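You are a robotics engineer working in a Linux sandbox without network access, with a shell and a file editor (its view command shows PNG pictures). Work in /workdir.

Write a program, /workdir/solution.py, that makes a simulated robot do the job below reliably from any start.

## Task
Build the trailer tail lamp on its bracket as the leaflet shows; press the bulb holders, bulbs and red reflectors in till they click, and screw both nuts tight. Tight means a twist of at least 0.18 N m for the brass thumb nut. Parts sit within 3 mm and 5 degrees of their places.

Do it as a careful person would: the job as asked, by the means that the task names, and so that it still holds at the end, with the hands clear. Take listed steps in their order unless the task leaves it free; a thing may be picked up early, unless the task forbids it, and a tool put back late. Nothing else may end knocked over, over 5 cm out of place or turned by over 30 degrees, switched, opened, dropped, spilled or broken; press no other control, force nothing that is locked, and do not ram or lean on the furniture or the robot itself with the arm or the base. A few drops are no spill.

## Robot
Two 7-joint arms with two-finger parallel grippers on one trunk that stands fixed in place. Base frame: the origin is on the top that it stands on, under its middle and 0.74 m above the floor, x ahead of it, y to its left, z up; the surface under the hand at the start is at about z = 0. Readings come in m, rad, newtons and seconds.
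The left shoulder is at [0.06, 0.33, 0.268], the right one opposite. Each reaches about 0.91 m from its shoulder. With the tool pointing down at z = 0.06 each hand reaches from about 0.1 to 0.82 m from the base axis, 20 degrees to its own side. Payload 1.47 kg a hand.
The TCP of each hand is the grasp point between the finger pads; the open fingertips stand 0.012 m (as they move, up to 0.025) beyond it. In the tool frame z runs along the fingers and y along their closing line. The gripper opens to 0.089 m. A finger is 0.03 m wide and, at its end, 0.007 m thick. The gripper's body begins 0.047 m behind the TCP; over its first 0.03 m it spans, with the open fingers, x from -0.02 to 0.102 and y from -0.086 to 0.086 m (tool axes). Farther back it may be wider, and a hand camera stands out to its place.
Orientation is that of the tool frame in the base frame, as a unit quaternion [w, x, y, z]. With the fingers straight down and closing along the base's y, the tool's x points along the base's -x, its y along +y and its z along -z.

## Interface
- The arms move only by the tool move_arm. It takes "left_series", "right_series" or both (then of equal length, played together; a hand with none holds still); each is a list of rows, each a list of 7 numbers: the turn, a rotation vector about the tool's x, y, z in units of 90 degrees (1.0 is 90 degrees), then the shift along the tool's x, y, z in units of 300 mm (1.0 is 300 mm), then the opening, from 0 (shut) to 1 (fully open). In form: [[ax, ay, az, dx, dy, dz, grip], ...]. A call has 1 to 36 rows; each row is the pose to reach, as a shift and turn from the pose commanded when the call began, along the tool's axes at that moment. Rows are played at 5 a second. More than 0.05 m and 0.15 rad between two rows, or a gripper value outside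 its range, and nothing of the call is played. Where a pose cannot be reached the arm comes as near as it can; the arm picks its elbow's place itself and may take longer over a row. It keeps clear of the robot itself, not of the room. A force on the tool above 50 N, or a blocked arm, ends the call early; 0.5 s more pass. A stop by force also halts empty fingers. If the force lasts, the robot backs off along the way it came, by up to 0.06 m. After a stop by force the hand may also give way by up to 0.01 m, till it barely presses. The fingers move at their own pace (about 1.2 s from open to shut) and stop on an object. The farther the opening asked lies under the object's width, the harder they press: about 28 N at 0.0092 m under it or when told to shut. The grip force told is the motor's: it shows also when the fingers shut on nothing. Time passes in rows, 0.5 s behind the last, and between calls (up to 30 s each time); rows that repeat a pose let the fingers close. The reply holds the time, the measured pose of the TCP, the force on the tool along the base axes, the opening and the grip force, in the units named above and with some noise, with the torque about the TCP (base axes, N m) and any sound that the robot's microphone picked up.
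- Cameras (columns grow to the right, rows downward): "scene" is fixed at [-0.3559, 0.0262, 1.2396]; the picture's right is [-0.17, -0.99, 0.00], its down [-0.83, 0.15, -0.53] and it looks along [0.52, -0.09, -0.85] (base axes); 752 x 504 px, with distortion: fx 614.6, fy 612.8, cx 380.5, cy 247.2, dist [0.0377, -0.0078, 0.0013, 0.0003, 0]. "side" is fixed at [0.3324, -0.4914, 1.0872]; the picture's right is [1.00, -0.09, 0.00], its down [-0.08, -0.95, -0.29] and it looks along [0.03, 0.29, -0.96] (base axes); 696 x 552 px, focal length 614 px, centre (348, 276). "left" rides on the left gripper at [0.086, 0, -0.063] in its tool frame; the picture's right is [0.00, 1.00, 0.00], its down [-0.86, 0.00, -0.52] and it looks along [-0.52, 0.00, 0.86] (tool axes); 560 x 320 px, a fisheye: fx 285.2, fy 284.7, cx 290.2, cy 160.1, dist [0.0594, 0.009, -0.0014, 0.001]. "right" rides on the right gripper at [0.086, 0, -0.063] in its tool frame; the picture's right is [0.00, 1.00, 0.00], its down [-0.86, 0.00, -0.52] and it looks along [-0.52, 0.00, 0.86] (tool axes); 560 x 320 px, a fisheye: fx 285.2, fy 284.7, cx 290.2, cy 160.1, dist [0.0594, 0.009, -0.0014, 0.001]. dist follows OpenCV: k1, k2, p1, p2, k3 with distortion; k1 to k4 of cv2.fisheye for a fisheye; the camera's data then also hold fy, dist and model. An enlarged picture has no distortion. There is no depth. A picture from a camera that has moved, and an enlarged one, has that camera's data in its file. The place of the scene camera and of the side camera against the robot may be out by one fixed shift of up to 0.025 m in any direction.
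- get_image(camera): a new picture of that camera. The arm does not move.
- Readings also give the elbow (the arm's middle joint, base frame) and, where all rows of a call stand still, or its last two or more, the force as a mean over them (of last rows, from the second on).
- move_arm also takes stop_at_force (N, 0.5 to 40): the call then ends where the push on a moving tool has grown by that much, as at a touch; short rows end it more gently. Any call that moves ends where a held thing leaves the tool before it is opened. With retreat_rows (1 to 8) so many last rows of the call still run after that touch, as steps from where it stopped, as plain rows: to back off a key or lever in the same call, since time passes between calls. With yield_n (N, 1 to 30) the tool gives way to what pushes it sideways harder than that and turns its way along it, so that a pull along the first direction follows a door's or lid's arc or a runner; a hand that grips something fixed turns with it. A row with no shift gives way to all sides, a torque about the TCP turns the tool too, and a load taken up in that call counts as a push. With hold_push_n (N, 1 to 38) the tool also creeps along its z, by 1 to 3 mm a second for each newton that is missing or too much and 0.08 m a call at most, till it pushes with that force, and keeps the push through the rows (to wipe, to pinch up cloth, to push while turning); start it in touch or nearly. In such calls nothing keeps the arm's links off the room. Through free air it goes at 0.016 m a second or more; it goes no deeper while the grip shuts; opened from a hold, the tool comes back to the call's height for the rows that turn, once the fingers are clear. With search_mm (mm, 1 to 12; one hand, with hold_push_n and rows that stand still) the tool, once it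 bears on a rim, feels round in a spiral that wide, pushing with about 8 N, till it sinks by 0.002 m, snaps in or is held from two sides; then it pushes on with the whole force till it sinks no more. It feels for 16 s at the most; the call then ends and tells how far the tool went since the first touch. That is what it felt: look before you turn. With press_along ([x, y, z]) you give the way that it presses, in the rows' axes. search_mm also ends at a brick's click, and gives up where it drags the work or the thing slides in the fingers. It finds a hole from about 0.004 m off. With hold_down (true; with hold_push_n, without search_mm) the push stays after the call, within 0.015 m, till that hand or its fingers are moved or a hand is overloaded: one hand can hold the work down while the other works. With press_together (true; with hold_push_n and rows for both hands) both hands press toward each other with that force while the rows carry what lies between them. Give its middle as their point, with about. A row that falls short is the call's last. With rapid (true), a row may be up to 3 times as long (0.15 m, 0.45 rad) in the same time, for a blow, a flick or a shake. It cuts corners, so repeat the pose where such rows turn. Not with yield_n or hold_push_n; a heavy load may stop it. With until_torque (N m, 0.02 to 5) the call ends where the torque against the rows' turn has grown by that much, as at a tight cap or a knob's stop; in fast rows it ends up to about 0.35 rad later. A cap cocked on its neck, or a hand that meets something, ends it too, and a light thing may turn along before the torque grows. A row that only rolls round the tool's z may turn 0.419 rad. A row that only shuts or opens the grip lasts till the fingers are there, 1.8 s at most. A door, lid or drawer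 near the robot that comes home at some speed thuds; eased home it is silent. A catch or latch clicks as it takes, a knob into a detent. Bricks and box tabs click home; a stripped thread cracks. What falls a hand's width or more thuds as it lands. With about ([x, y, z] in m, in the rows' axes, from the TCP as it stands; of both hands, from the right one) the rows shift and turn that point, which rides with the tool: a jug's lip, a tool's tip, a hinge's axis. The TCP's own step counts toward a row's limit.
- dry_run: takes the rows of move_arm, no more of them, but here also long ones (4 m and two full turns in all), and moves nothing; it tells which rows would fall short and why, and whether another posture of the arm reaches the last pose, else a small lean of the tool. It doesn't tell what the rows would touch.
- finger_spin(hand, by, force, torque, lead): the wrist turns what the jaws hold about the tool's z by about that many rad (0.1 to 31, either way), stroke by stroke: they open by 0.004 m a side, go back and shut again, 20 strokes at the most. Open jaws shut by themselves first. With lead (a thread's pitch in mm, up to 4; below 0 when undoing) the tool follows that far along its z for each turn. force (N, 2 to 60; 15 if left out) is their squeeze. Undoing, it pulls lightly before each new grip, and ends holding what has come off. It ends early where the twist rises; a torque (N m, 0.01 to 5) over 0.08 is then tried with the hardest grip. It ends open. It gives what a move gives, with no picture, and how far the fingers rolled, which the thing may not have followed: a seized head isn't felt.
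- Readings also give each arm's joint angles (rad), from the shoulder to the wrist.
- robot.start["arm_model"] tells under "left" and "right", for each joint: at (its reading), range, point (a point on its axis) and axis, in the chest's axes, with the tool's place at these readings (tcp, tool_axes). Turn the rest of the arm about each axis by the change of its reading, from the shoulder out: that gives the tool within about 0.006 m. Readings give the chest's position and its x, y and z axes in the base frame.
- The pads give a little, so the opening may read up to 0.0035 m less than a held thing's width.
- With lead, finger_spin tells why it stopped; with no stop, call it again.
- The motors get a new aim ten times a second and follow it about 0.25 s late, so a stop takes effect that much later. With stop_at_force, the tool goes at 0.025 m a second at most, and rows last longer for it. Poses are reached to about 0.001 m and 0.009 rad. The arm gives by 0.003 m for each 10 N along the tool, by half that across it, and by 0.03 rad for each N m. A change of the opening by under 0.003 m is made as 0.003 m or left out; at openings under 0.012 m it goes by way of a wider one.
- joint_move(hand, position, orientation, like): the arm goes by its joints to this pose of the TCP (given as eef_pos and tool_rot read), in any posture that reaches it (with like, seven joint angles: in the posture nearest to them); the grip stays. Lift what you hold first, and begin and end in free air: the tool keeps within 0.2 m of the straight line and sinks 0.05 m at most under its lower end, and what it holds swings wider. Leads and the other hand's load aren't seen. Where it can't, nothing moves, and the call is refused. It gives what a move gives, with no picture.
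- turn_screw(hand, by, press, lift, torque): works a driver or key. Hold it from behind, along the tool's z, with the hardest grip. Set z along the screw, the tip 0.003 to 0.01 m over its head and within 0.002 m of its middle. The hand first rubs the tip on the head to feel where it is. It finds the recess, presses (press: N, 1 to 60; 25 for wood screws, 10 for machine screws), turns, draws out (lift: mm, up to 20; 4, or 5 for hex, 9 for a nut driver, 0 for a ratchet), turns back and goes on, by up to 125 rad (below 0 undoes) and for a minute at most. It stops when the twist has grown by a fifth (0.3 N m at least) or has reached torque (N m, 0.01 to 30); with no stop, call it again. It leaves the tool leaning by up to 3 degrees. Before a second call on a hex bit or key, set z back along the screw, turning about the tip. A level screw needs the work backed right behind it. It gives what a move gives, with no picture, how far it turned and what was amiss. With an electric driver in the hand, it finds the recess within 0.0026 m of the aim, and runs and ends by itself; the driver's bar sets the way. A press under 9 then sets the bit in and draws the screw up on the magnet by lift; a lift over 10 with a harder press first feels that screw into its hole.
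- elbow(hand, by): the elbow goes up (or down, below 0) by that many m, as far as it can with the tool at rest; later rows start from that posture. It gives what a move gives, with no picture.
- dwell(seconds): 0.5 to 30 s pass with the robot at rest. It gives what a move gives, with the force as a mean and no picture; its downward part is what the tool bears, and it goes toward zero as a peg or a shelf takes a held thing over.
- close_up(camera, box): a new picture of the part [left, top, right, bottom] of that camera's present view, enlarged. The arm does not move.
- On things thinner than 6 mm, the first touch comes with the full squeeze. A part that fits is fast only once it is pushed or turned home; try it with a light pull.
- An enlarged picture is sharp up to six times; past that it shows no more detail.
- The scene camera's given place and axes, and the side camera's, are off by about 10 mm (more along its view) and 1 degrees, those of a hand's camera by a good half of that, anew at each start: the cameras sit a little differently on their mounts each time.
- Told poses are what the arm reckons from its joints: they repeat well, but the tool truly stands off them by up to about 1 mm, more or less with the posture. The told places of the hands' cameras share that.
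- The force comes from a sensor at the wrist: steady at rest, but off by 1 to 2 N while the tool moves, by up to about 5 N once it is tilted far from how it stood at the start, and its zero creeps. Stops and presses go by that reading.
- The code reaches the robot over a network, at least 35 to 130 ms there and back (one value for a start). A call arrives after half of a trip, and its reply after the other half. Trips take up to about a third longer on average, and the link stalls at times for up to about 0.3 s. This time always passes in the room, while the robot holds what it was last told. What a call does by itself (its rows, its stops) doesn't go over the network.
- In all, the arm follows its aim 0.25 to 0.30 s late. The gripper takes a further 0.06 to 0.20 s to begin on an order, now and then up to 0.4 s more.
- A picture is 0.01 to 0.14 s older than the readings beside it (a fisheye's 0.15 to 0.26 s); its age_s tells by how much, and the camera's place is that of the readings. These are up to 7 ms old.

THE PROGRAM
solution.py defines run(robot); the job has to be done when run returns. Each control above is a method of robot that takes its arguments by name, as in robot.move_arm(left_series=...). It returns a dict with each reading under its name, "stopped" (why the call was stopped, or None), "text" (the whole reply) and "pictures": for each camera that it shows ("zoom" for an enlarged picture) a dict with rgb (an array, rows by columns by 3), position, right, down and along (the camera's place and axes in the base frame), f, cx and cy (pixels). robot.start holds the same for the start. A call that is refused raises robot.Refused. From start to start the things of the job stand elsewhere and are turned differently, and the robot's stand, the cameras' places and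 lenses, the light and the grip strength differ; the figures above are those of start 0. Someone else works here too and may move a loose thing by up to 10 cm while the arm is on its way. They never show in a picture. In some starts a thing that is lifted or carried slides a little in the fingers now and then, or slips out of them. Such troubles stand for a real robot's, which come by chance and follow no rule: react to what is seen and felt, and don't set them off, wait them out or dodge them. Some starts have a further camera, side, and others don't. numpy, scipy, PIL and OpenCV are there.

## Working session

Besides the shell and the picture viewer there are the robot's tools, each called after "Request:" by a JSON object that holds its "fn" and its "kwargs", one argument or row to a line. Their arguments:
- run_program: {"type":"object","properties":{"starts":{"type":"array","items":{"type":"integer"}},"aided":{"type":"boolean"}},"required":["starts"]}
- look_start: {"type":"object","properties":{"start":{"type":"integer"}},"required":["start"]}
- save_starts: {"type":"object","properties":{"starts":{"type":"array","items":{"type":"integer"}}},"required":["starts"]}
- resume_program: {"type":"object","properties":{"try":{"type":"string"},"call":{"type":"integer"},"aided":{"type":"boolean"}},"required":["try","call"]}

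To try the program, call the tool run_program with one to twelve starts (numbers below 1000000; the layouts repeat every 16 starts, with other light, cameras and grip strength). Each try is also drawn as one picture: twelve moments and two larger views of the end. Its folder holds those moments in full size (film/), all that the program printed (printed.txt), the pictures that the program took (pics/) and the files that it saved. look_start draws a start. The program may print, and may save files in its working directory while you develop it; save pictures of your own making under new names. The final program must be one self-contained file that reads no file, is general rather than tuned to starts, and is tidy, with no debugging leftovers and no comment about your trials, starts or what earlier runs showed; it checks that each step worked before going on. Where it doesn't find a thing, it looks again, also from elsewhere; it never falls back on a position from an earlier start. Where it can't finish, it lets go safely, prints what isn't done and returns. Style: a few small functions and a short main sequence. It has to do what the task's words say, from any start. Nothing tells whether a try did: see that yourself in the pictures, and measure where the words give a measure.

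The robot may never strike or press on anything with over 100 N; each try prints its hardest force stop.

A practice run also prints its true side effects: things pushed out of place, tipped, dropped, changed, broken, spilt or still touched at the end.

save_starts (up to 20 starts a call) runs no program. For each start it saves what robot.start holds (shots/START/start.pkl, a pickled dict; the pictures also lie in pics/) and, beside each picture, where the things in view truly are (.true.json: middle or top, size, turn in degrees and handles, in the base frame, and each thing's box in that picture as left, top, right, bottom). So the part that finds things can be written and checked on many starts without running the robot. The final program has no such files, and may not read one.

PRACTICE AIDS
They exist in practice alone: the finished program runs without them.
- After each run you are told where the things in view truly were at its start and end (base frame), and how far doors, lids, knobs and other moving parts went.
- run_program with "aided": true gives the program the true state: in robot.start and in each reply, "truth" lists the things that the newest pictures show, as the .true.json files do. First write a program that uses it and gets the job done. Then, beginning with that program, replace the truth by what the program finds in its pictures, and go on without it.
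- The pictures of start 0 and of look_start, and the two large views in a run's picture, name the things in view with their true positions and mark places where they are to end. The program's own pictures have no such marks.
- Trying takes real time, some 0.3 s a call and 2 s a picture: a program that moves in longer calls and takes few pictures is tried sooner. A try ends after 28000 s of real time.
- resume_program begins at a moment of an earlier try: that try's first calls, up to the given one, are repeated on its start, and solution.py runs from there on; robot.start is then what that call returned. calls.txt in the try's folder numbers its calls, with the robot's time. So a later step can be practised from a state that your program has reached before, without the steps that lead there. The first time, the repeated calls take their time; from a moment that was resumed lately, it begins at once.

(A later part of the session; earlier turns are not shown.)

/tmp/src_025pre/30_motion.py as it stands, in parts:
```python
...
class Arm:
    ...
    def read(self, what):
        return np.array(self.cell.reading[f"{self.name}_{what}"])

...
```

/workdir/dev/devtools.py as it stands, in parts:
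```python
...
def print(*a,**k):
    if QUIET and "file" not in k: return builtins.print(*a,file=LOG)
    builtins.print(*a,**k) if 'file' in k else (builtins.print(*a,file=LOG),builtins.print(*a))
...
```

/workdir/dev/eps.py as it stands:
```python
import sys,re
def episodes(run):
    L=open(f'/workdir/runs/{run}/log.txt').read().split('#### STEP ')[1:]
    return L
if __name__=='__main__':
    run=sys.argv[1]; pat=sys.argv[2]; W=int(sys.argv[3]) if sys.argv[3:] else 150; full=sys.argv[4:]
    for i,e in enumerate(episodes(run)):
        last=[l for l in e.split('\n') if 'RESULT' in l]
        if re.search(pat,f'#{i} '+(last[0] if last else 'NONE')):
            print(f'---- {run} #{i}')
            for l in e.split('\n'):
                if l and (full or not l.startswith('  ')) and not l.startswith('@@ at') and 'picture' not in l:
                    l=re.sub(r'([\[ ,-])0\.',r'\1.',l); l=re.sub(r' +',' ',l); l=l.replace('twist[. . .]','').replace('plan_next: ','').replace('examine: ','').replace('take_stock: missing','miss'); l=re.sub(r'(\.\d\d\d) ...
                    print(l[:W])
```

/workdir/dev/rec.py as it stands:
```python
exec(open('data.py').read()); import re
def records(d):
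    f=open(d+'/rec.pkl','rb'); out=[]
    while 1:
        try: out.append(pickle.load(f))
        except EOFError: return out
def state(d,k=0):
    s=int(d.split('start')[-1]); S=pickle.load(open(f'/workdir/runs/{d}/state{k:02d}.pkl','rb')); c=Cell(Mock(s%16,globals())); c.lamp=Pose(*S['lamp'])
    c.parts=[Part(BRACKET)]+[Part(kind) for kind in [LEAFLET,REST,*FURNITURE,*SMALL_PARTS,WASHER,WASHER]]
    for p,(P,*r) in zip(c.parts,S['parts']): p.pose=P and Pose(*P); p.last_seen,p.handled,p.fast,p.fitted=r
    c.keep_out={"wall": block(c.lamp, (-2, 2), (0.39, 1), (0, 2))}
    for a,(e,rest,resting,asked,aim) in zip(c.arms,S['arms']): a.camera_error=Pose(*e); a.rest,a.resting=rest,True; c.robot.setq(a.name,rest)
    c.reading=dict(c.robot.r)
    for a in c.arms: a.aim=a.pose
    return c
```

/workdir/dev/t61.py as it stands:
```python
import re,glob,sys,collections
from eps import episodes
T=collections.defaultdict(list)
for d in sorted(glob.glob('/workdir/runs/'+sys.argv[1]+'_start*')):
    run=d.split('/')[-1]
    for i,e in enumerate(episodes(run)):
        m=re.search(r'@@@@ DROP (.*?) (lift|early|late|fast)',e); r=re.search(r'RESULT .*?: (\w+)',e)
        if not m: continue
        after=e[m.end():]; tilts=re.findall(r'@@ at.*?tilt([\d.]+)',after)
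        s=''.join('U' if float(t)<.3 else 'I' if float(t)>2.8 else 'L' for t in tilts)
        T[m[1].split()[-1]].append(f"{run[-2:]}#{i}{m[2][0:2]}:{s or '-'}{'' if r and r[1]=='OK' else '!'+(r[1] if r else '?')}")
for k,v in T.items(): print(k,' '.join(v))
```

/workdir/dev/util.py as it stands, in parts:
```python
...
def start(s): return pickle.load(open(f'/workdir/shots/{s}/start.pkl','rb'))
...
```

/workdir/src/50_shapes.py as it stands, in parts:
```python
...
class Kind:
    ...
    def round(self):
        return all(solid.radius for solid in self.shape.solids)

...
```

Request:
{"fn": "run_program", "kwargs": {
  "starts": [97,102,99,108,100,105,96,101],
  "aided": true
}}

```text
start 97: the program ran to its end; ended at 691 s after 374 calls; force stops 0; side effects: none; picture: runs/026_start97/film.png
truly, at the start (base frame, m): blue lamp gasket middle [0.202, -0.024, 0.014], turned 3.0 degrees; black lamp cover middle [0.22, -0.475, 0.017], turned 0.0 degrees; chrome reflector cup middle [0.328, -0.393, 0.013], turned 112.0 degrees; orange lamp lens middle [0.197, -0.566, 0.019], turned -3.0 degrees; chrome reflector cup middle [0.058, -0.668, 0.013], turned -103.0 degrees; red lamp lens middle [-0.039, -0.39, 0.019], turned 48.0 degrees; chrome reflector cup middle [0.401, -0.653, 0.013], turned -56.0 degrees; white lamp lens middle [0.234, -0.692, 0.019], turned -89.0 degrees; nylon washer middle [0.094, 0.118, 0.02], turned -94.0 degrees; nylon washer middle [0.091, 0.068, 0.02], turned -94.0 degrees; orange bulb holder middle [-0.044, -0.188, 0.014], turned 79.0 degrees; orange lamp bulb middle [0.215, 0.114, 0.01], turned -80.0 degrees; red bulb holder middle [0.363, 0.118, 0.014], turned -74.0 degrees; red lamp bulb middle [0.153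, -0.155, 0.013], turned -139.0 degrees; white bulb holder middle [0.327, -0.182, 0.014], turned 162.0 degrees; white lamp bulb middle [-0.077, 0.066, 0.009], turned 175.0 degrees
truly, at the end (base frame, m): blue lamp gasket middle [0.22, -0.25, 0.016], turned -90.0 degrees; black lamp cover middle [0.22, -0.475, 0.017], turned 0.0 degrees; chrome reflector cup middle [0.328, -0.393, 0.013], turned 112.0 degrees; orange lamp lens middle [0.197, -0.566, 0.019], turned -3.0 degrees; chrome reflector cup middle [0.058, -0.668, 0.013], turned -103.0 degrees; red lamp lens middle [-0.039, -0.39, 0.019], turned 48.0 degrees; chrome reflector cup middle [0.401, -0.653, 0.013], turned -56.0 degrees; white lamp lens middle [0.234, -0.692, 0.019], turned -89.0 degrees; nylon washer middle [0.094, 0.118, 0.02], turned -94.0 degrees; nylon washer middle [0.091, 0.068, 0.02], turned -94.0 degrees; orange bulb holder middle [0.22, -0.188, 0.018], turned -47.0 degrees; orange lamp bulb middle [0.215, 0.114, 0.01], turned -80.0 degrees; red bulb holder middle [0.22, -0.25, 0.018], turned 19.0 degrees; red lamp bulb middle [0.153, -0.155, 0.013], turned -139.0 degrees; white bulb holder middle [0.31, -0.217, 0.012], turned 69.0 degrees; white lamp bulb middle [-0.077, 0.066, 0.009], turned 175.0 degrees
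the red holder slipped out of the fingers; trying again
the fingers met something beside the red holder; trying again
the fingers met something beside the red holder; trying again
the white holder slipped out of the fingers; trying again
no arm can take the white holder from where it seems to lie; trying again
no arm can take the white holder from where it seems to lie; trying again
no arm can take the white holder from where it seems to lie; trying again
no arm can take the white holder from where it seems to lie; trying again
no arm can take the white holder from where it seems to lie; trying again
no arm can take the white holder from where it seems to lie; trying again
no arm can take the white holder from where it seems to lie; trying again
no arm can take the white holder from where it seems to lie; trying again
no arm can take the white holder from where it seems to lie; trying again
no arm can take the white holder from where it seems to lie; trying again
no arm can take the white holder from where it seems to lie; trying again
no arm can take the white holder from where it seems to lie; trying again
no arm can take the white holder from where it seems to lie; trying again
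no arm can take the white holder from where it seems to lie; trying again
no arm can take the white holder from where it seems to lie; trying again
no arm can take the white holder from where it seems to lie; trying again
no arm can take the white holder from where it seems to lie; trying again
no arm can take the white holder from where it seems to lie; trying again
no arm can take the white holder from where it seems to lie; trying again
Stopped: the white holder could not be fitted. Not fitted: white holder, cup, cup, cup, orange bulb, red bulb, white bulb, orange lens, red lens, white lens, cover, washer, washer, nut, nut, reflector, reflector.

start 102: the program ran to its end; ended at 2442 s after 1050 calls; force stops 0; side effects: none; picture: runs/026_start102/film.png
truly, at the start (base frame, m): blue lamp gasket middle [0.238, -0.023, 0.014], turned 1.0 degrees; black lamp cover middle [0.117, -0.449, 0.017], turned 2.0 degrees; chrome reflector cup middle [0.299, -0.198, 0.013], turned -103.0 degrees; orange lamp lens middle [0.31, -0.399, 0.019], turned 67.0 degrees; chrome reflector cup middle [0.067, -0.667, 0.013], turned 67.0 degrees; red lamp lens middle [-0.013, -0.228, 0.019], turned -156.0 degrees; chrome reflector cup middle [0.302, -0.649, 0.013], turned 15.0 degrees; white lamp lens middle [0.082, -0.576, 0.019], turned -90.0 degrees; nylon washer middle [0.111, 0.105, 0.02], turned -94.0 degrees; nylon washer middle [0.108, 0.056, 0.02], turned -94.0 degrees; orange bulb holder middle [0.233, 0.082, 0.014], turned 115.0 degrees; orange lamp bulb middle [0.098, -0.109, 0.01], turned 113.0 degrees; red bulb holder middle [0.4, 0.142, 0.014], turned 7.0 degrees; red lamp bulb middle [-0.015, -0.131, 0.009], turned 157.0 degrees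; white bulb holder middle [0.054, -0.111, 0.014], turned -13.0 degrees; white lamp bulb middle [0.16, -0.267, 0.013], turned 27.0 degrees
truly, at the end (base frame, m): blue lamp gasket middle [0.22, -0.25, 0.016], turned -90.0 degrees; black lamp cover middle [0.221, -0.251, 0.035], turned -90.0 degrees; chrome reflector cup middle [0.22, -0.188, 0.031], turned -85.0 degrees; orange lamp lens middle [0.221, -0.188, 0.057], turned -61.0 degrees; chrome reflector cup middle [0.221, -0.312, 0.031], turned 30.0 degrees; red lamp lens middle [0.221, -0.25, 0.057], turned 111.0 degrees; chrome reflector cup middle [0.22, -0.251, 0.031], turned -156.0 degrees; white lamp lens middle [0.221, -0.312, 0.057], turned 55.0 degrees; nylon washer middle [0.22, -0.37, 0.053], turned -118.0 degrees; nylon washer middle [0.221, -0.13, 0.053], turned -105.0 degrees; orange bulb holder middle [0.22, -0.188, 0.019], turned 101.0 degrees; orange lamp bulb middle [0.219, -0.187, 0.042], turned -52.0 degrees; red bulb holder middle [0.22, -0.25, 0.018], turned -136.0 degrees; red lamp bulb middle [0.22, -0.25, 0.042], turned -52.0 degrees; white bulb holder middle [0.22, -0.312, 0.018], turned -51.0 degrees; white lamp bulb middle [0.22, -0.312, 0.042], turned -43.0 degrees
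the cup slipped out of the fingers; trying again
the cup slipped out of the fingers; trying again
the red lens slipped out of the fingers; trying again
the white lens slipped out of the fingers; trying again
the cover slipped out of the fingers; trying again
the washer slipped out of the fingers; trying again
the nut slipped out of the fingers; trying again
the right arm cannot get there; trying again
the right arm cannot get there; trying again
the right arm cannot get there; trying again
WATCHDOG

start 99: the program ran to its end; ended at 1400 s after 783 calls; force stops 0; side effects: none; picture: runs/026_start99/film.png
truly, at the start (base frame, m): blue lamp gasket middle [0.582, 0.318, 0.014], turned -45.0 degrees; black lamp cover middle [0.21, 0.079, 0.017], turned -46.0 degrees; chrome reflector cup middle [-0.001, 0.177, 0.013], turned 22.0 degrees; orange lamp lens middle [0.205, 0.277, 0.019], turned 161.0 degrees; chrome reflector cup middle [0.463, 0.039, 0.013], turned -133.0 degrees; red lamp lens middle [0.162, -0.023, 0.019], turned 134.0 degrees; chrome reflector cup middle [0.318, -0.289, 0.013], turned -135.0 degrees; white lamp lens middle [0.105, -0.191, 0.019], turned 100.0 degrees; nylon washer middle [0.573, 0.502, 0.02], turned -135.0 degrees; nylon washer middle [0.537, 0.467, 0.02], turned -135.0 degrees; orange bulb holder middle [0.845, 0.335, 0.014], turned 18.0 degrees; orange lamp bulb middle [0.361, 0.453, 0.01], turned -36.0 degrees; red bulb holder middle [0.314, 0.234, 0.014], turned -40.0 degrees; red lamp bulb middle [0.876, 0.15, 0.009], turned -65.0 degrees; white bulb holder middle [0.482, 0.491, 0.014], turned 152.0 degrees; white lamp bulb middle [0.71, 0.373, 0.009], turned -167.0 degrees
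truly, at the end (base frame, m): blue lamp gasket middle [0.404, 0.163, 0.016], turned -135.0 degrees; black lamp cover middle [0.403, 0.162, 0.035], turned 45.0 degrees; chrome reflector cup middle [0.403, 0.163, 0.031], turned -152.0 degrees; orange lamp lens middle [0.447, 0.206, 0.057], turned 175.0 degrees; chrome reflector cup middle [0.447, 0.207, 0.031], turned -113.0 degrees; red lamp lens middle [0.403, 0.162, 0.057], turned -138.0 degrees; chrome reflector cup middle [0.359, 0.119, 0.031], turned -105.0 degrees; white lamp lens middle [0.359, 0.119, 0.057], turned 28.0 degrees; nylon washer middle [0.573, 0.502, 0.02], turned -135.0 degrees; nylon washer middle [0.534, 0.447, 0.008], turned -10.0 degrees; orange bulb holder middle [0.447, 0.206, 0.018], turned -123.0 degrees; orange lamp bulb middle [0.447, 0.207, 0.042], turned -139.0 degrees; red bulb holder middle [0.403, 0.163, 0.018], turned -47.0 degrees; red lamp bulb middle [0.403, 0.163, 0.042], turned -162.0 degrees; white bulb holder middle [0.359, 0.119, 0.018], turned 71.0 degrees; white lamp bulb middle [0.359, 0.119, 0.042], turned 144.0 degrees
the white holder slipped out of the fingers; trying again
the cup slipped out of the fingers; trying again
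the orange lens slipped out of the fingers; trying again
the red lens slipped out of the fingers; trying again
the white lens slipped out of the fingers; trying again
the washer slipped out of the fingers; trying again
no arm can take the washer from where it seems to lie; trying again
no arm can take the washer from where it seems to lie; trying again
no arm can take the washer from where it seems to lie; trying again
no arm can take the washer from where it seems to lie; trying again
no arm can take the washer from where it seems to lie; trying again
no arm can take the washer from where it seems to lie; trying again
no arm can take the washer from where it seems to lie; trying again
no arm can take the washer from where it seems to lie; trying again
no arm can take the washer from where it seems to lie; trying again
no arm can take the washer from where it seems to lie; trying again
no arm can take the washer from where it seems to lie; trying again
no arm can take the washer from where it seems to lie; trying again
no arm can take the washer from where it seems to lie; trying again
no arm can take the washer from where it seems to lie; trying again
no arm can take the washer from where it seems to lie; trying again
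no arm can take the washer from where it seems to lie; trying again
no arm can take the washer from where it seems to lie; trying again
no arm can take the washer from where it seems to lie; trying again
no arm can take the washer from where it seems to lie; trying again
Stopped: the washer could not be fitted. Not fitted: washer, washer, nut, nut, reflector, reflector.

start 108: the program ran to its end; ended at 888 s after 502 calls; force stops 0; side effects: none; picture: runs/026_start108/film.png
truly, at the start (base frame, m): blue lamp gasket middle [0.562, 0.322, 0.014], turned -45.0 degrees; black lamp cover middle [0.27, -0.015, 0.017], turned -45.0 degrees; chrome reflector cup middle [-0.066, 0.115, 0.013], turned 120.0 degrees; orange lamp lens middle [-0.014, -0.143, 0.019], turned -97.0 degrees; chrome reflector cup middle [0.16, -0.016, 0.013], turned 40.0 degrees; red lamp lens middle [0.372, -0.202, 0.019], turned -40.0 degrees; chrome reflector cup middle [0.191, 0.262, 0.013], turned 5.0 degrees; white lamp lens middle [0.263, -0.124, 0.019], turned 7.0 degrees; nylon washer middle [0.604, 0.488, 0.02], turned -136.0 degrees; nylon washer middle [0.567, 0.454, 0.02], turned -136.0 degrees; orange bulb holder middle [0.675, 0.387, 0.014], turned 6.0 degrees; orange lamp bulb middle [0.234, 0.312, 0.009], turned -142.0 degrees; red bulb holder middle [0.545, 0.525, 0.014], turned 172.0 degrees; red lamp bulb middle [0.403, 0.362, 0.009], turned 57.0 degrees; white bulb holder middle [0.391, 0.575, 0.014], turned -74.0 degrees; white lamp bulb middle [0.491, 0.297, 0.013], turned -65.0 degrees
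truly, at the end (base frame, m): blue lamp gasket middle [0.403, 0.163, 0.016], turned -135.0 degrees; black lamp cover middle [0.27, -0.015, 0.017], turned -45.0 degrees; chrome reflector cup middle [0.008, 0.127, 0.026], turned 101.0 degrees; orange lamp lens middle [-0.014, -0.143, 0.019], turned -97.0 degrees; chrome reflector cup middle [0.403, 0.163, 0.031], turned 85.0 degrees; red lamp lens middle [0.372, -0.202, 0.019], turned -40.0 degrees; chrome reflector cup middle [0.447, 0.206, 0.031], turned -102.0 degrees; white lamp lens middle [0.263, -0.124, 0.019], turned 7.0 degrees; nylon washer middle [0.604, 0.488, 0.02], turned -136.0 degrees; nylon washer middle [0.567, 0.454, 0.02], turned -136.0 degrees; orange bulb holder middle [0.447, 0.206, 0.018], turned -17.0 degrees; orange lamp bulb middle [0.234, 0.312, 0.01], turned -142.0 degrees; red bulb holder middle [0.403, 0.163, 0.018], turned 127.0 degrees; red lamp bulb middle [0.403, 0.362, 0.009], turned 57.0 degrees; white bulb holder middle [0.359, 0.119, 0.018], turned -149.0 degrees; white lamp bulb middle [0.491, 0.297, 0.013], turned -66.0 degrees
the cup slipped out of the fingers; trying again
the cup slipped out of the fingers; trying again
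Stopped: the cup is nowhere to be seen. Not fitted: cup, orange bulb, red bulb, white bulb, orange lens, red lens, white lens, cover, washer, washer, nut, nut, reflector, reflector.

start 100: the program ran to its end; ended at 633 s after 375 calls; force stops 0; side effects: none; picture: runs/026_start100/film.png
truly, at the start (base frame, m): blue lamp gasket middle [0.361, 0.428, 0.014], turned 2.0 degrees; black lamp cover middle [0.473, -0.127, 0.017], turned -92.0 degrees; chrome reflector cup middle [0.102, -0.241, 0.013], turned 105.0 degrees; orange lamp lens middle [0.224, -0.049, 0.019], turned -153.0 degrees; chrome reflector cup middle [0.192, -0.16, 0.013], turned -156.0 degrees; red lamp lens middle [0.189, 0.052, 0.019], turned -163.0 degrees; chrome reflector cup middle [0.479, 0.213, 0.013], turned -67.0 degrees; white lamp lens middle [0.36, -0.186, 0.019], turned 15.0 degrees; nylon washer middle [0.25, 0.56, 0.02], turned -90.0 degrees; nylon washer middle [0.25, 0.51, 0.02], turned -90.0 degrees; orange bulb holder middle [0.238, 0.325, 0.014], turned 149.0 degrees; orange lamp bulb middle [0.382, 0.638, 0.01], turned 99.0 degrees; red bulb holder middle [0.502, 0.675, 0.014], turned 163.0 degrees; red lamp bulb middle [0.448, 0.562, 0.009], turned -4.0 degrees; white bulb holder middle [0.352, 0.59, 0.014], turned -16.0 degrees; white lamp bulb middle [0.142, 0.501, 0.009], turned 152.0 degrees
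truly, at the end (base frame, m): blue lamp gasket middle [0.377, 0.39, 0.009], turned 0.0 degrees; black lamp cover middle [0.473, -0.127, 0.017], turned -92.0 degrees; chrome reflector cup middle [0.102, -0.241, 0.013], turned 105.0 degrees; orange lamp lens middle [0.224, -0.049, 0.019], turned -153.0 degrees; chrome reflector cup middle [0.192, -0.16, 0.013], turned -156.0 degrees; red lamp lens middle [0.189, 0.052, 0.019], turned -163.0 degrees; chrome reflector cup middle [0.479, 0.213, 0.013], turned -67.0 degrees; white lamp lens middle [0.36, -0.186, 0.019], turned 15.0 degrees; nylon washer middle [0.25, 0.56, 0.02], turned -90.0 degrees; nylon washer middle [0.25, 0.51, 0.02], turned -90.0 degrees; orange bulb holder middle [0.238, 0.325, 0.014], turned 149.0 degrees; orange lamp bulb middle [0.382, 0.638, 0.01], turned 99.0 degrees; red bulb holder middle [0.502, 0.675, 0.014], turned 163.0 degrees; red lamp bulb middle [0.448, 0.562, 0.009], turned -4.0 degrees; white bulb holder middle [0.352, 0.59, 0.014], turned -16.0 degrees; white lamp bulb middle [0.142, 0.501, 0.009], turned 152.0 degrees
the gasket slipped out of the fingers; trying again
the fingers did not close on the gasket; trying again
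the fingers did not close on the gasket; trying again
no arm can take the gasket from where it seems to lie; trying again
the fingers did not close on the gasket; trying again
the fingers did not close on the gasket; trying again
the fingers did not close on the gasket; trying again
the fingers did not close on the gasket; trying again
the fingers did not close on the gasket; trying again
the fingers did not close on the gasket; trying again
the fingers did not close on the gasket; trying again
the fingers did not close on the gasket; trying again
the fingers did not close on the gasket; trying again
no arm can take the gasket from where it seems to lie; trying again
the fingers did not close on the gasket; trying again
the fingers did not close on the gasket; trying again
the fingers did not close on the gasket; trying again
the fingers did not close on the gasket; trying again
Stopped: the gasket could not be fitted. Not fitted: gasket, orange holder, red holder, white holder, cup, cup, cup, orange bulb, red bulb, white bulb, orange lens, red lens, white lens, cover, washer, washer, nut, nut, reflector, reflector.

start 105: the program ran to its end; ended at 1006 s after 561 calls; force stops 1, the hardest at 50 N; side effects: none; picture: runs/026_start105/film.png
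truly, at the start (base frame, m): blue lamp gasket middle [0.32, 0.175, 0.014], turned 0.0 degrees; black lamp cover middle [0.137, -0.058, 0.017], turned 107.0 degrees; chrome reflector cup middle [0.314, -0.286, 0.013], turned -91.0 degrees; orange lamp lens middle [0.151, -0.416, 0.019], turned 113.0 degrees; chrome reflector cup middle [0.173, -0.289, 0.013], turned -92.0 degrees; red lamp lens middle [0.415, -0.168, 0.019], turned -171.0 degrees; chrome reflector cup middle [0.417, -0.291, 0.013], turned 180.0 degrees; white lamp lens middle [0.448, -0.427, 0.019], turned 82.0 degrees; nylon washer middle [0.24, 0.345, 0.02], turned -74.0 degrees; nylon washer middle [0.253, 0.296, 0.02], turned -74.0 degrees; orange bulb holder middle [0.443, 0.233, 0.014], turned 175.0 degrees; orange lamp bulb middle [0.173, 0.409, 0.01], turned -136.0 degrees; red bulb holder middle [0.508, 0.352, 0.014], turned 37.0 degrees; red lamp bulb middle [0.323, 0.44, 0.009], turned 11.0 degrees; white bulb holder middle [0.406, 0.1, 0.014], turned -8.0 degrees; white lamp bulb middle [0.428, 0.021, 0.009], turned 95.0 degrees
truly, at the end (base frame, m): blue lamp gasket middle [0.32, -0.05, 0.016], turned -90.0 degrees; black lamp cover middle [0.137, -0.058, 0.017], turned 107.0 degrees; chrome reflector cup middle [0.32, 0.012, 0.031], turned -77.0 degrees; orange lamp lens middle [0.151, -0.416, 0.019], turned 113.0 degrees; chrome reflector cup middle [0.155, -0.25, 0.026], turned -135.0 degrees; red lamp lens middle [0.415, -0.168, 0.019], turned -171.0 degrees; chrome reflector cup middle [0.32, -0.05, 0.031], turned -173.0 degrees; white lamp lens middle [0.448, -0.427, 0.019], turned 82.0 degrees; nylon washer middle [0.24, 0.345, 0.02], turned -74.0 degrees; nylon washer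 middle [0.253, 0.296, 0.02], turned -74.0 degrees; orange bulb holder middle [0.32, 0.012, 0.018], turned -105.0 degrees; orange lamp bulb middle [0.173, 0.409, 0.01], turned -136.0 degrees; red bulb holder middle [0.32, -0.05, 0.018], turned -107.0 degrees; red lamp bulb middle [0.323, 0.44, 0.009], turned 11.0 degrees; white bulb holder middle [0.32, -0.112, 0.018], turned -31.0 degrees; white lamp bulb middle [0.428, 0.021, 0.009], turned 95.0 degrees
the orange holder slipped out of the fingers; trying again
the red holder slipped out of the fingers; trying again
the cup slipped out of the fingers; trying again
Stopped: the cup is nowhere to be seen. Not fitted: cup, orange bulb, red bulb, white bulb, orange lens, red lens, white lens, cover, washer, washer, nut, nut, reflector, reflector.

start 96: the program ran to its end; ended at 2173 s after 1083 calls; force stops 0; side effects: none; picture: runs/026_start96/film.png
truly, at the start (base frame, m): blue lamp gasket middle [0.244, -0.004, 0.014], turned 45.0 degrees; black lamp cover middle [0.494, -0.444, 0.017], turned 46.0 degrees; chrome reflector cup middle [0.558, -0.514, 0.013], turned 77.0 degrees; orange lamp lens middle [0.296, -0.3, 0.019], turned -13.0 degrees; chrome reflector cup middle [0.709, -0.322, 0.013], turned 171.0 degrees; red lamp lens middle [0.616, -0.46, 0.019], turned 41.0 degrees; chrome reflector cup middle [0.58, -0.246, 0.013], turned 93.0 degrees; white lamp lens middle [0.718, -0.504, 0.019], turned -156.0 degrees; nylon washer middle [0.14, 0.082, 0.02], turned -41.0 degrees; nylon washer middle [0.178, 0.049, 0.02], turned -41.0 degrees; orange bulb holder middle [0.061, -0.223, 0.014], turned 153.0 degrees; orange lamp bulb middle [0.177, -0.163, 0.009], turned -148.0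 degrees; red bulb holder middle [0.448, -0.063, 0.014], turned -76.0 degrees; red lamp bulb middle [0.206, -0.327, 0.009], turned -140.0 degrees; white bulb holder middle [-0.03, 0.078, 0.014], turned -9.0 degrees; white lamp bulb middle [0.255, -0.208, 0.01], turned 18.0 degrees
truly, at the end (base frame, m): blue lamp gasket middle [0.403, -0.164, 0.016], turned -45.0 degrees; black lamp cover middle [0.494, -0.444, 0.017], turned 46.0 degrees; chrome reflector cup middle [0.446, -0.207, 0.031], turned 117.0 degrees; orange lamp lens middle [0.36, -0.119, 0.057], turned -168.0 degrees; chrome reflector cup middle [0.403, -0.163, 0.031], turned 95.0 degrees; red lamp lens middle [0.351, -0.439, 0.019], turned -43.0 degrees; chrome reflector cup middle [0.359, -0.119, 0.031], turned 116.0 degrees; white lamp lens middle [0.723, -0.509, 0.019], turned -159.0 degrees; nylon washer middle [0.14, 0.082, 0.02], turned -41.0 degrees; nylon washer middle [0.178, 0.049, 0.02], turned -41.0 degrees; orange bulb holder middle [0.359, -0.119, 0.018], turned 130.0 degrees; orange lamp bulb middle [0.359, -0.119, 0.042], turned 84.0 degrees; red bulb holder middle [0.403, -0.163, 0.018], turned 61.0 degrees; red lamp bulb middle [0.403, -0.163, 0.042], turned 89.0 degrees; white bulb holder middle [0.446, -0.207, 0.019], turned -96.0 degrees; white lamp bulb middle [0.445, -0.207, 0.042], turned -46.0 degrees
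the right arm cannot get there; trying again
the red holder slipped out of the fingers; trying again
the white holder slipped out of the fingers; trying again
the cup slipped out of the fingers; trying again
the orange lens slipped out of the fingers; trying again
the red lens slipped out of the fingers; trying again
Stopped: the red lens could not be fitted. Not fitted: red lens, white lens, cover, washer, washer, nut, nut, reflector, reflector.

start 101: the program ran to its end; ended at 2079 s after 1019 calls; force stops 0; side effects: none; picture: runs/026_start101/film.png
truly, at the start (base frame, m): blue lamp gasket middle [0.397, 0.174, 0.014], turned 0.0 degrees; black lamp cover middle [0.338, -0.354, 0.017], turned 84.0 degrees; chrome reflector cup middle [0.54, -0.507, 0.013], turned 83.0 degrees; orange lamp lens middle [0.137, -0.41, 0.019], turned -32.0 degrees; chrome reflector cup middle [0.546, -0.382, 0.013], turned -123.0 degrees; red lamp lens middle [0.478, -0.014, 0.019], turned -165.0 degrees; chrome reflector cup middle [0.218, -0.271, 0.013], turned 155.0 degrees; white lamp lens middle [0.267, -0.548, 0.019], turned -112.0 degrees; nylon washer middle [0.251, 0.302, 0.02], turned -89.0 degrees; nylon washer middle [0.252, 0.252, 0.02], turned -89.0 degrees; orange bulb holder middle [0.201, 0.126, 0.014], turned -89.0 degrees; orange lamp bulb middle [0.377, 0.26, 0.009], turned 70.0 degrees; red bulb holder middle [0.175, -0.02, 0.014], turned 68.0 degrees; red lamp bulb middle [0.157, 0.334, 0.009], turned 37.0 degrees; white bulb holder middle [0.206, 0.056, 0.014], turned -166.0 degrees; white lamp bulb middle [0.24, -0.117, 0.009], turned -89.0 degrees
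truly, at the end (base frame, m): blue lamp gasket middle [0.37, -0.05, 0.016], turned -90.0 degrees; black lamp cover middle [0.37, -0.05, 0.035], turned 90.0 degrees; chrome reflector cup middle [0.37, -0.112, 0.031], turned 136.0 degrees; orange lamp lens middle [0.37, 0.011, 0.057], turned 117.0 degrees; chrome reflector cup middle [0.37, -0.05, 0.031], turned -78.0 degrees; red lamp lens middle [0.37, -0.051, 0.057], turned -134.0 degrees; chrome reflector cup middle [0.37, 0.012, 0.031], turned -55.0 degrees; white lamp lens middle [0.37, -0.111, 0.057], turned -60.0 degrees; nylon washer middle [0.37, -0.171, 0.053], turned -73.0 degrees; nylon washer middle [0.37, 0.07, 0.053], turned -115.0 degrees; orange bulb holder middle [0.37, 0.012, 0.018], turned -112.0 degrees; orange lamp bulb middle [0.37, 0.012, 0.042], turned -37.0 degrees; red bulb holder middle [0.37, -0.05, 0.018], turned 38.0 degrees; red lamp bulb middle [0.37, -0.05, 0.042], turned 142.0 degrees; white bulb holder middle [0.37, -0.112, 0.018], turned 154.0 degrees; white lamp bulb middle [0.369, -0.111, 0.042], turned 48.0 degrees
the left arm cannot get there; trying again
the red lens slipped out of the fingers; trying again
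the white lens slipped out of the fingers; trying again
the washer slipped out of the fingers; trying again
the fingers did not close on the washer; trying again
the nut slipped out of the fingers; trying again
the nut slipped out of the fingers; trying again
The lamp is built.
```

```bash
cd /workdir/dev; python3 t61.py 026; python3 eps.py 026_start102 "FAIL" 150 | tail -22
```

```text
gasket 00#0ea:UUUUUUUUUUUUUUUUUUU!FAIL
lens 01#11ea:U 01#12fa:ILILILIILILIL 02#11ea:U 02#12fa:U 96#10ea:ILILILILILILILILIL 96#11ea:ILILILILILILILILILI!FAIL 99#10li:U 99#11ea:U 99#12li:U
washer 01#15ea:UU 02#15ea:UU 99#14ea:UUUUUUUUUUUUUUUUUUU!FAIL
nut 01#16ea:U 01#17ea:U 02#16li:ILU
reflector 01#18fa:-
cup 02#4fa:U 02#6ea:U 05#6li:-!FAIL 08#4ea:U 08#6fa:-!FAIL 96#5fa:U 99#5fa:U
cover 02#13li:U
holder 05#1li:LLU 05#2li:U 96#2li:LU 96#3ea:LLLLLU 97#2fa:LLLU 97#3ea:LLLLLLLLLLLLLLLLLLL!FAIL 99#3li:LU
---- 026_start102 #17
17 nut at call 940 clock 1734
== nut FIT right cost1.7 slants .20 .20 open0.044  from [.205 .225 .000] to [ .221 -.371 .066 ]
v0947 nut .71 -> [.204 .225 .000] yaw-2.880 tilt0.000
check_load: v0961 shift [ .1 .3 -. ] turn [ . -.002 -. ] edges .46
lamp_in: shift [ .510 1.236 -.294] yaw .000 tilt .000
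check_seat: nut {'v0973': [.28, .83, .83, .08]} (array([-1.5, -2. , 9. ]), np.float64(0.0)) 
the right arm cannot get there; trying again
the right arm cannot get there; trying again
the right arm cannot get there; trying again
== nut FIT right cost2.2 slants .00 .00 open0.044  from [ .219 -.369 .064 ] to [ .221 -.371 .066 ]
v1043 nut .84 -> [ .218 -.370 .055] yaw0.000 tilt0.000
v1043 nut .35 -> [ .217 -.373 .073] yaw3.142 tilt3.142
@@@@ RESULT nut: FAIL Watchdog()
WATCHDOG
```

```bash
cd /workdir/dev; python3 eps.py 026_start102 "FAIL" 230 full | sed -n '24,75p'
```

```text
 [962] 1770s move_ r p[.219,-.377,.111] F[-.1,.5,-.2] w0.025 
 [963] 1771s move_ r p[.219,-.376,.110] F[-.2,.7,.2] w0.025 
 [964] 1772s move_ r p[.22,-.376,.110] F[-.3,.7,.1] w0.025 
 [965] 1774s move_ r {'stop_at_force': 3.5} p[.22,-.377,.102] F[-.2,.5,.7] w0.025 stopped in row 6 (right hand): FORCE
 [966] 1777s move_ r {'hold_push_n': 7,'yield_n': 1} p[.220,-.377,.102] F[-1.0,.1,6.6] w0.025 
 [967] 1780s move_ r {'hold_push_n': 1.5,'yield_n': 1} p[.220,-.377,.102] F[-.3,.5,.7] w0.025 
 [968] 1785s move_ r {'hold_push_n': 7,'search_mm': 3} p[.216,-.378,.095] F[.0,.5,1.3] w0.025 the right tool went since the first touch: [-.003,-.001,-.008] | stopped in row 16 (right hand): it sank and bears again,or is held from
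 [969] 1787s move_ r {'hold_push_n': 1.5,'yield_n': 1} p[.216,-.378,.095] F[.3,.1,.7] w0.025 
 [970] 1789s move_ r p[.216,-.378,.095] F[-.1,.7,.7] w0.034 
 [971] 1790s move_ r p[.219,-.378,.153] F[-.4,.6,.3] w0.034 
check_seat: nut {'v0973': [.28, .83, .83, .08]} (array([-1.5, -2. , 9. ]), np.float64(0.0)) 
 [974] 1793s move_ r p[.219,-.378,.153] F[-.3,.5,.8] w0.034 
 [975] 1794s joint r p[.219,-.370,.139] F[-.6,.5,.7] w0.034 
 [976] 1794s move_ r p[.218,-.369,.114] F[-.8,.3,.3] w0.034 
 [977] 1796s move_ r p[.219,-.369,.088] F[-.2,.6,.8] w0.034 
 [978] 1859s finge r {'by': 12.56670614359172,'lead': 1.25,'torque': .25} p[.217,-.369,.085] F[-.2,.8,.7] w0.038 fingers rolled: 8.029 | strokes: 8
 [979] 1860s move_ r p[.219,-.370,.089] F[-.1,.3,.4] w0.038 
 [980] 1860s move_ r p[.219,-.370,.089] F[-.1,.7,.8] w0.038 
 [981] 1861s move_ r p[.219,-.370,.089] F[-.3,.9,.7] w0.038 
 [982] 1923s finge r {'by': 12.56670614359172,'lead': 1.25,'torque': .25} p[.217,-.371,.087] F[-.3,.7,.8] w0.039 fingers rolled: 4.241 | strokes: 7
 [983] 1924s move_ r p[.218,-.371,.087] F[-.2,.6,.6] w0.039 right hand out of reach,approached as far as the arm can: row 1 (row 1: joint 5,7 at its end (1 is at the shoulder); short by .004 m and .017 rad)
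 [984] 1925s move_ r p[.219,-.371,.089] F[-.4,.5,.5] w0.039 
 [985] 1926s move_ r p[.218,-.371,.089] F[-.5,.7,.8] w0.039 
 [986] 1952s finge r {'by': 12.56670614359172,'lead': 1.25,'torque': .25} p[.216,-.369,.089] F[-.1,6.1,1.4] w0.026 fingers rolled: .052 | strokes: 3 | stopped: the arm has no room for the strokes
 [987] 1953s move_ r p[.217,-.370,.089] F[.3,4.1,1.1] w0.026 right hand out of reach,approached as far as the arm can: row 1 (row 1: joint 5,7 at its end (1 is at the shoulder); short by .003 m and .017 rad)
 [988] 1954s move_ r p[.217,-.370,.089] F[-1.5,6.6,2.0] w0.027 
 [989] 1954s move_ r p[.217,-.370,.089] F[-1.6,6.8,2.1] w0.027 
 [990] 1978s finge r {'by': 12.56670614359172,'lead': 1.25,'torque': .25} p[.216,-.369,.089] F[.2,6.3,1.0] w0.026 fingers rolled: .052 | strokes: 3 | stopped: the arm has no room for the strokes
 [991] 1979s move_ r p[.216,-.370,.089] F[.3,4.4,1.0] w0.026 right hand out of reach,approached as far as the arm can: row 1 (row 1: joint 5,7 at its end (1 is at the shoulder); short by .004 m and .017 rad)
 [992] 1980s move_ r p[.216,-.370,.089] F[-1.2,7.3,1.3] w0.027 
 [993] 1981s move_ r p[.217,-.370,.089] F[-1.2,8.7,4.3] w0.027 
 [994] 2042s finge r {'by': 12.56670614359172,'lead': 1.25,'torque': .25} p[.218,-.37,.088] F[.3,.5,.5] w0.039 fingers rolled: 3.491 | strokes: 7
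 [995] 2042s move_ r p[.219,-.37,.089] F[.2,.5,.4] w0.039 
 [996] 2071s finge r {'by': 12.56670614359172,'lead': 1.25,'torque': .25} p[.217,-.369,.089] F[.3,5.7,1.7] w0.025 fingers rolled: .925 | strokes: 4 | stopped: the arm has no room for the strokes
 [997] 2072s move_ r p[.217,-.370,.089] F[1.3,4.3,.1] w0.026 
 [998] 2073s move_ r p[.217,-.370,.089] F[-.3,5.1,1.1] w0.026 
 [999] 2074s move_ r p[.217,-.370,.089] F[-.1,4.9,.8] w0.026 
 [1000] 2097s finge r {'by': 12.56670614359172,'lead': 1.25,'torque': .25} p[.217,-.37,.089] F[.3,5.6,.8] w0.025 fingers rolled: .052 | strokes: 3 | stopped: the arm has no room for the strokes
 [1001] 2099s move_ r p[.217,-.370,.089] F[.9,4.6,.9] w0.026 
 [1002] 2099s move_ r p[.217,-.370,.089] F[.7,8.7,1.5] w0.027 
 [1003] 2100s move_ r p[.217,-.370,.089] F[.9,8.7,1.3] w0.027 right hand out of reach,approached as far as the arm can: row 1 (row 1: joint 5,7 at its end (1 is at the shoulder); short by .003 m and .017 rad)
the right arm cannot get there; trying again
 [1004] 2102s move_ l p[.328,.476,.692] F[-.4,-.4,-.6] w0.038 
 [1005] 2104s move_ r p[.219,-.371,.138] F[.1,.9,.8] w0.025 
 [1006] 2106s move_ r p[.219,-.371,.138] F[.1,.8,.7] w0.035 
 [1007] 2107s joint r p[.218,-.369,.138] F[.0,.3,.5] w0.035 
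 [1008] 2108s move_ r p[.219,-.369,.114] F[.3,.4,.9] w0.035 
 [1009] 2109s move_ r p[.219,-.369,.089] F[-.1,.4,.8] w0.035 
 [1010] 2172s finge r {'by': 12.56670614359172,'lead': 1.25,'torque': .25} p[.218,-.37,.086] F[.1,.7,.5] w0.038 fingers rolled: 8.203 | strokes: 8
 [1011] 2172s move_ r p[.219,-.368,.089] F[.2,.5,.7] w0.038 
 [1012] 2173s move_ r p[.218,-.369,.088] F[.1,.5,.7] w0.038 
 [1013] 2224s finge r {'by': 12.56670614359172,'lead': 1.25,'torque': .25} p[.218,-.369,.087] F[1.3,4.0,.7] w0.025 fingers rolled: 3.194 | strokes: 6 | stopped: the arm has no room for the strokes
```

```bash
cd /workdir/dev; export OMP_NUM_THREADS=1 OPENBLAS_NUM_THREADS=1; cat > t69.py <<'E'
exec(open('rec.py').read())
R=records('/workdir/runs/'+sys.argv[1])
for r in R:
    if int(sys.argv[2])<=r['n']<=int(sys.argv[3]) and r['control']=='finger_spin':
        h=r['hand']; print(r['n'],np.round(r['before'][h][0],2),np.round(r['after'][h][0],2),' '.join(l for l in r['text'].split('\n') if l.startswith(('fingers','strokes','stopped')))[:110])
E
python3 t69.py 026_start102 0 2000; for r in 026_start101 023_start70 023_start64; do echo $r; python3 t69.py $r 0 2000 | head -8; done; python3 - <<'E'
import pickle,numpy as np
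np.set_printoptions(precision=3,suppress=True,linewidth=150)
m=pickle.load(open('/workdir/shots/6/start.pkl','rb'))['arm_model']['right']; print(np.array(m['range']).T)
E
```

```text
928 [ 1.17  0.26  0.07  2.15 -0.02  0.73  2.3 ] [ 0.66  0.31  0.59  2.15 -0.26  0.75 -0.67] fingers rolled: 12.566 strokes: 5
931 [ 0.66  0.31  0.59  2.14 -0.26  0.76 -0.68] [ 0.61  0.32  0.64  2.14 -0.27  0.77 -0.67] fingers rolled: 12.566 strokes: 6
935 [ 0.61  0.32  0.64  2.14 -0.28  0.76 -0.66] [ 0.59  0.32  0.67  2.16 -0.29  0.74 -0.66] fingers rolled: 12.566 strokes: 6
937 [ 0.59  0.32  0.67  2.14 -0.29  0.76 -0.66] [ 0.58  0.32  0.67  2.15 -0.29  0.76 -0.7 ] fingers rolled: 0.017 strokes: 2 stopped: the twist at the wrist rose to the torque asked for
978 [ 0.6  -0.37 -0.65  2.79  2.79 -0.68  2.35] [ 0.02 -0.27 -0.22  2.78  3.04 -0.63  2.69] fingers rolled: 8.029 strokes: 8
982 [ 0.02 -0.27 -0.22  2.76  3.05 -0.65  2.7 ] [-0.07 -0.26 -0.16  2.77  3.08 -0.64  3.03] fingers rolled: 4.241 strokes: 7
986 [-0.07 -0.27 -0.16  2.77  3.08 -0.64  3.03] [-0.05 -0.28 -0.18  2.78  3.08 -0.64  3.04] fingers rolled: 0.052 strokes: 3 stopped: the arm has no room for the strokes
990 [-0.05 -0.28 -0.17  2.77  3.08 -0.64  3.04] [-0.04 -0.28 -0.2   2.78  3.08 -0.65  3.04] fingers rolled: 0.052 strokes: 3 stopped: the arm has no room for the strokes
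994 [-0.04 -0.28 -0.2   2.77  3.08 -0.65  3.04] [ 0.12 -0.28 -0.3   2.77  3.01 -0.64  1.9 ] fingers rolled: 3.491 strokes: 7
996 [ 0.12 -0.28 -0.3   2.77  3.01 -0.65  1.9 ] [-0.07 -0.28 -0.16  2.77  3.08 -0.64  3.04] fingers rolled: 0.925 strokes: 4 stopped: the arm has no room for the strokes
1000 [-0.06 -0.27 -0.17  2.77  3.08 -0.64  3.03] [-0.04 -0.28 -0.2   2.77  3.08 -0.65  3.04] fingers rolled: 0.052 strokes: 3 stopped: the arm has no room for the strokes
1010 [ 0.5  -0.35 -0.59  2.79  2.83 -0.67  2.02] [-0.01 -0.26 -0.19  2.77  3.06 -0.63  2.57] fingers rolled: 8.203 strokes: 8
1013 [-0.02 -0.27 -0.18  2.77  3.06 -0.64  2.57] [-0.05 -0.27 -0.18  2.77  3.08 -0.63  3.04] fingers rolled: 3.194 strokes: 6 stopped: the arm has no room for the strokes
1017 [-0.05 -0.27 -0.18  2.77  3.08 -0.64  3.03] [-0.04 -0.28 -0.21  2.78  3.08 -0.64  3.04] fingers rolled: 0.052 strokes: 3 stopped: the arm has no room for the strokes
1027 [ 0.51 -0.35 -0.58  2.79  2.83 -0.67  2.03] [-0.02 -0.27 -0.19  2.78  3.06 -0.63  2.57] fingers rolled: 8.203 strokes: 8
1030 [-0.02 -0.28 -0.18  2.77  3.06 -0.64  2.57] [-0.05 -0.26 -0.17  2.77  3.08 -0.64  3.04] fingers rolled: 2.147 strokes: 5 stopped: the arm has no room for the strokes
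1034 [-0.06 -0.27 -0.16  2.77  3.07 -0.64  3.05] [-0.06 -0.26 -0.17  2.77  3.08 -0.64  3.05] fingers rolled: 0.052 strokes: 3 stopped: the arm has no room for the strokes
1050 [ 0.51 -0.36 -0.6   2.79  2.83 -0.67  2.02] [ 0.46 -0.33 -0.56  2.78  2.86 -0.67  1.93] fingers rolled: 0.925 strokes: 3 stopped: the twist at the wrist rose to the torque asked for
026_start101
862 [ 0.92  0.31 -0.    2.07 -0.    0.76 -1.18] [ 1.21  0.33 -0.31  2.07  0.15  0.77  1.85] fingers rolled: 12.566 strokes: 5
866 [ 1.22  0.32 -0.32  2.07  0.14  0.76  1.87] [ 1.22  0.33 -0.32  2.07  0.16  0.77  1.85] fingers rolled: 12.566 strokes: 5
870 [ 1.22  0.32 -0.32  2.08  0.15  0.76  1.86] [ 1.24  0.33 -0.34  2.07  0.15  0.77  1.87] fingers rolled: 12.566 strokes: 5
874 [ 1.24  0.33 -0.34  2.07  0.16  0.77  1.86] [ 1.26  0.33 -0.36  2.07  0.17  0.77  2.1 ] fingers rolled: 0.175 strokes: 2 stopped: the twist at the wrist rose to the torque asked for
929 [ 1.    0.55  0.02  1.69 -0.01  0.9   1.29] [ 0.5   0.65  0.63  1.69 -0.46  0.96 -1.58] fingers rolled: 12.566 strokes: 5
931 [ 0.5   0.65  0.63  1.68 -0.45  0.96 -1.59] [ 0.49  0.66  0.64  1.68 -0.46  0.97 -1.59] fingers rolled: 12.566 strokes: 5
935 [ 0.49  0.65  0.64  1.68 -0.46  0.96 -1.58] [ 0.48  0.66  0.65  1.69 -0.46  0.96 -1.6 ] fingers rolled: 12.566 strokes: 5
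939 [ 0.48  0.66  0.65  1.68 -0.47  0.97 -1.6 ] [ 0.46  0.67  0.68  1.68 -0.5   0.97 -1.77] fingers rolled: 0.017 strokes: 2 stopped: the twist at the wrist rose to the torque asked for
023_start70
872 [ 1.18  0.24  0.06  2.16 -0.02  0.74 -0.06] [ 0.86  0.27  0.39  2.15 -0.14  0.75  0.01] fingers rolled: 12.566 strokes: 6
876 [ 0.86  0.27  0.38  2.16 -0.15  0.74  0.02] [ 0.25  0.48  1.04  2.13 -0.56  0.84 -2.84] fingers rolled: 12.566 strokes: 5
878 [ 0.24  0.48  1.04  2.13 -0.56  0.83 -2.84] [ 0.21  0.52  1.09  2.13 -0.64  0.86 -2.79] fingers rolled: 12.566 strokes: 5
881 [ 0.2   0.52  1.09  2.13 -0.63  0.86 -2.8 ] [ 0.67  0.31  0.58  2.15 -0.25  0.74 -0.13] fingers rolled: 0.227 strokes: 2 stopped: the twist at the wrist rose to the torque asked for
932 [-0.98 -0.36  0.57  2.78 -2.84 -0.69  0.63] [-1.1  -0.38  0.65  2.79 -2.77 -0.69  0.89] fingers rolled: 4.014 strokes: 8
934 [-1.1  -0.38  0.65  2.79 -2.77 -0.69  0.89] [-1.11 -0.37  0.68  2.79 -2.78 -0.69  0.91] fingers rolled: 4.189 strokes: 8
937 [-1.11 -0.38  0.68  2.79 -2.77 -0.68  0.91] [-1.12 -0.35  0.68  2.79 -2.78 -0.67  0.92] fingers rolled: 4.189 strokes: 8
939 [-1.11 -0.37  0.67  2.8  -2.77 -0.67  0.91] [-1.13 -0.35  0.7   2.79 -2.78 -0.66  0.93] fingers rolled: 4.189 strokes: 8
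023_start64
653 [ 0.69 -0.12  0.09  2.61  0.    0.65  1.82] [ 0.4  -0.12  0.38  2.62  0.07  0.65  1.77] fingers rolled: 12.566 strokes: 5
657 [ 0.41 -0.13  0.38  2.62  0.09  0.64  1.76] [-0.09 -0.17  0.88  2.62  0.2   0.64  1.69] fingers rolled: 12.566 strokes: 6
661 [-0.09 -0.17  0.88  2.61  0.21  0.65  1.69] [-0.09 -0.15  0.87  2.61  0.21  0.64  1.68] fingers rolled: 12.566 strokes: 6
665 [-0.09 -0.15  0.88  2.61  0.2   0.64  1.7 ] [-0.1  -0.16  0.89  2.62  0.22  0.64  1.83] fingers rolled: 0.017 strokes: 2 stopped: the twist at the wrist rose to the torque asked for
698 [0.13 0.11 0.06 2.34 0.   0.7  2.54] [ 0.21  0.1  -0.02  2.36  0.02  0.68  2.53] fingers rolled: 12.566 strokes: 5
702 [ 0.21  0.11 -0.02  2.35  0.    0.68  2.55] [ 0.25  0.12 -0.06  2.35  0.02  0.68  2.54] fingers rolled: 12.566 strokes: 5
704 [ 0.26  0.11 -0.06  2.36  0.01  0.67  2.55] [ 0.27  0.12 -0.08  2.35  0.01  0.68  2.56] fingers rolled: 12.566 strokes: 5
707 [ 0.26  0.12 -0.08  2.35  0.03  0.68  2.54] [ 0.07  0.12  0.12  2.35 -0.02  0.67 -0.26] fingers rolled: 0.017 strokes: 2 stopped: the twist at the wrist rose to the torque asked for
[[-3.054 -2.025 -3.054 -0.052 -3.054 -1.658 -3.054]
 [ 3.054  2.059  3.054  3.159  3.054  3.107  3.054]]
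```

```bash
cd /workdir/dev; python3 eps.py 026_start96 "#10" 125 | grep -v "^miss\|lamp_in" | tail -24; echo; python3 eps.py 026_start101 "#12" 125 | grep -v "^miss\|lamp_in" | tail -12; python3 eps.py 026_start101 "#12" 150 full | grep -A9 check_load | sed -n 1,10p
```

```text
v0785 orange lens .80 -> [ .361 -.423 .036] yaw2.331 tilt2.851
v0785 orange lens .92 -> [ .362 -.422 .036] yaw1.440 tilt2.884
v0785 orange lens .75 -> [ .361 -.424 .036] yaw2.658 tilt2.856
v0785 orange lens .76 -> [ .360 -.425 .036] yaw-2.836 tilt2.809
check_load: v0796 shift [-.1 .4 . ] turn [-.001 -. -.001] edges .40
== orange lens FIT right cost5.3 slants 1.18 .59 open0.061 twist[. . .2] from [ .353 -.391 .026] to [ .359 -.118 .040]
v0805 orange lens .75 -> [ .353 -.391 .026] yaw1.633 tilt1.842
v0805 orange lens .42 -> [ .355 -.405 . ] yaw0.000 tilt0.000
v0805 orange lens .41 -> [ .352 -.413 .038] yaw-3.142 tilt3.142
v0805 orange lens .69 -> [ .354 -.392 .026] yaw1.561 tilt1.688
v0805 orange lens .39 -> [ .347 -.418 .026] yaw-2.100 tilt1.802
v0805 orange lens .54 -> [ .349 -.392 .026] yaw1.836 tilt1.713
v0805 orange lens .54 -> [ .359 -.392 .026] yaw1.306 tilt1.767
v0805 orange lens .53 -> [ .352 -.420 .033] yaw-1.503 tilt2.142
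v0805 orange lens .51 -> [ .352 -.420 .033] yaw-1.618 tilt2.098
v0805 orange lens .53 -> [ .353 -.419 .033] yaw-1.422 tilt2.190
v0805 orange lens .38 -> [ .346 -.418 .033] yaw-2.546 tilt2.155
v0805 orange lens .40 -> [ .352 -.420 .036] yaw-1.521 tilt2.728
v0805 orange lens .49 -> [ .352 -.418 .036] yaw-2.104 tilt2.805
v0805 orange lens .52 -> [ .351 -.418 .036] yaw-2.436 tilt2.731
v0805 orange lens .47 -> [ .353 -.419 .036] yaw-1.063 tilt2.604
check_load: v0814 shift [ . -.2 -. ] turn [-. . .] edges .28
check_seat: orange lens {'v0822': [.79, .81, .81, .13]} (array([ .9, -.3, 2.2]), np.float64(0.0)) 
@@@@ RESULT orange lens: OK in 546s

== white lens FIT right cost4.4 slants 1.18 .59 open0.061  from [ .460 -.331 .026] to [ .370 -.112 .040]
v0707 white lens .81 -> [ .459 -.331 .026] yaw1.584 tilt1.857
v0707 white lens .42 -> [ .459 -.339 -. ] yaw-.000 tilt0.000
v0707 white lens .33 -> [ .459 -.346 .038 ] yaw-3.142 tilt3.142
v0707 white lens .76 -> [ .460 -.331 .026] yaw1.565 tilt1.857
v0707 white lens .53 -> [ .465 -.332 .026] yaw1.256 tilt1.747
v0707 white lens .57 -> [ .454 -.332 .026] yaw1.886 tilt1.739
v0707 white lens .54 -> [ .460 -.330 .033] yaw1.528 tilt2.108
v0707 white lens .54 -> [ .457 -.332 .033] yaw1.719 tilt2.030
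check_load: v0717 shift [ . .4 -. ] turn [ . -.001 -. ] edges .32
check_seat: white lens {'v0725': [.86, .86, .86, .15]} (array([-.1, .7, 1.5]), np.float64(0.0)) 
@@@@ RESULT white lens: OK in 363s
check_load: v0572 shift [-.1 -.1 . ] turn [-. . -.001] edges .47
 [573] 1012s move_ r p[.247,-.577,.049] F[.2,-1.0,.0] w0.050 
 [574] 1016s move_ r {'stop_at_force': 2.5} p[.247,-.577,.029] F[-.6,-.6,.4] w0.050 stopped in row 16 (right hand): FORCE
 [575] 1017s move_ r p[.247,-.577,.029] F[-.3,-.6,.1] w0.060 
 [576] 1018s move_ r p[.248,-.577,.089] F[.2,-.5,.0] w0.060 
== white lens FIT right cost4.9 slants 1.18 .59 open0.061 twist[. . .2] from [ .244 -.579 .026] to [ .370 -.112 .040]
 [577] 1021s move_ r p[.248,-.577,.089] F[.2,-.5,.0] w0.060 
 [578] 1023s joint r p[.314,-.547,.136] F[.3,-.6,.4] w0.060 
 [579] 1025s joint r p[.341,-.535,.057] F[-.1,-.6,.1] w0.060 
v0581 white lens .83 -> [ .287 -.559 .038] yaw-3.142 tilt3.142
```

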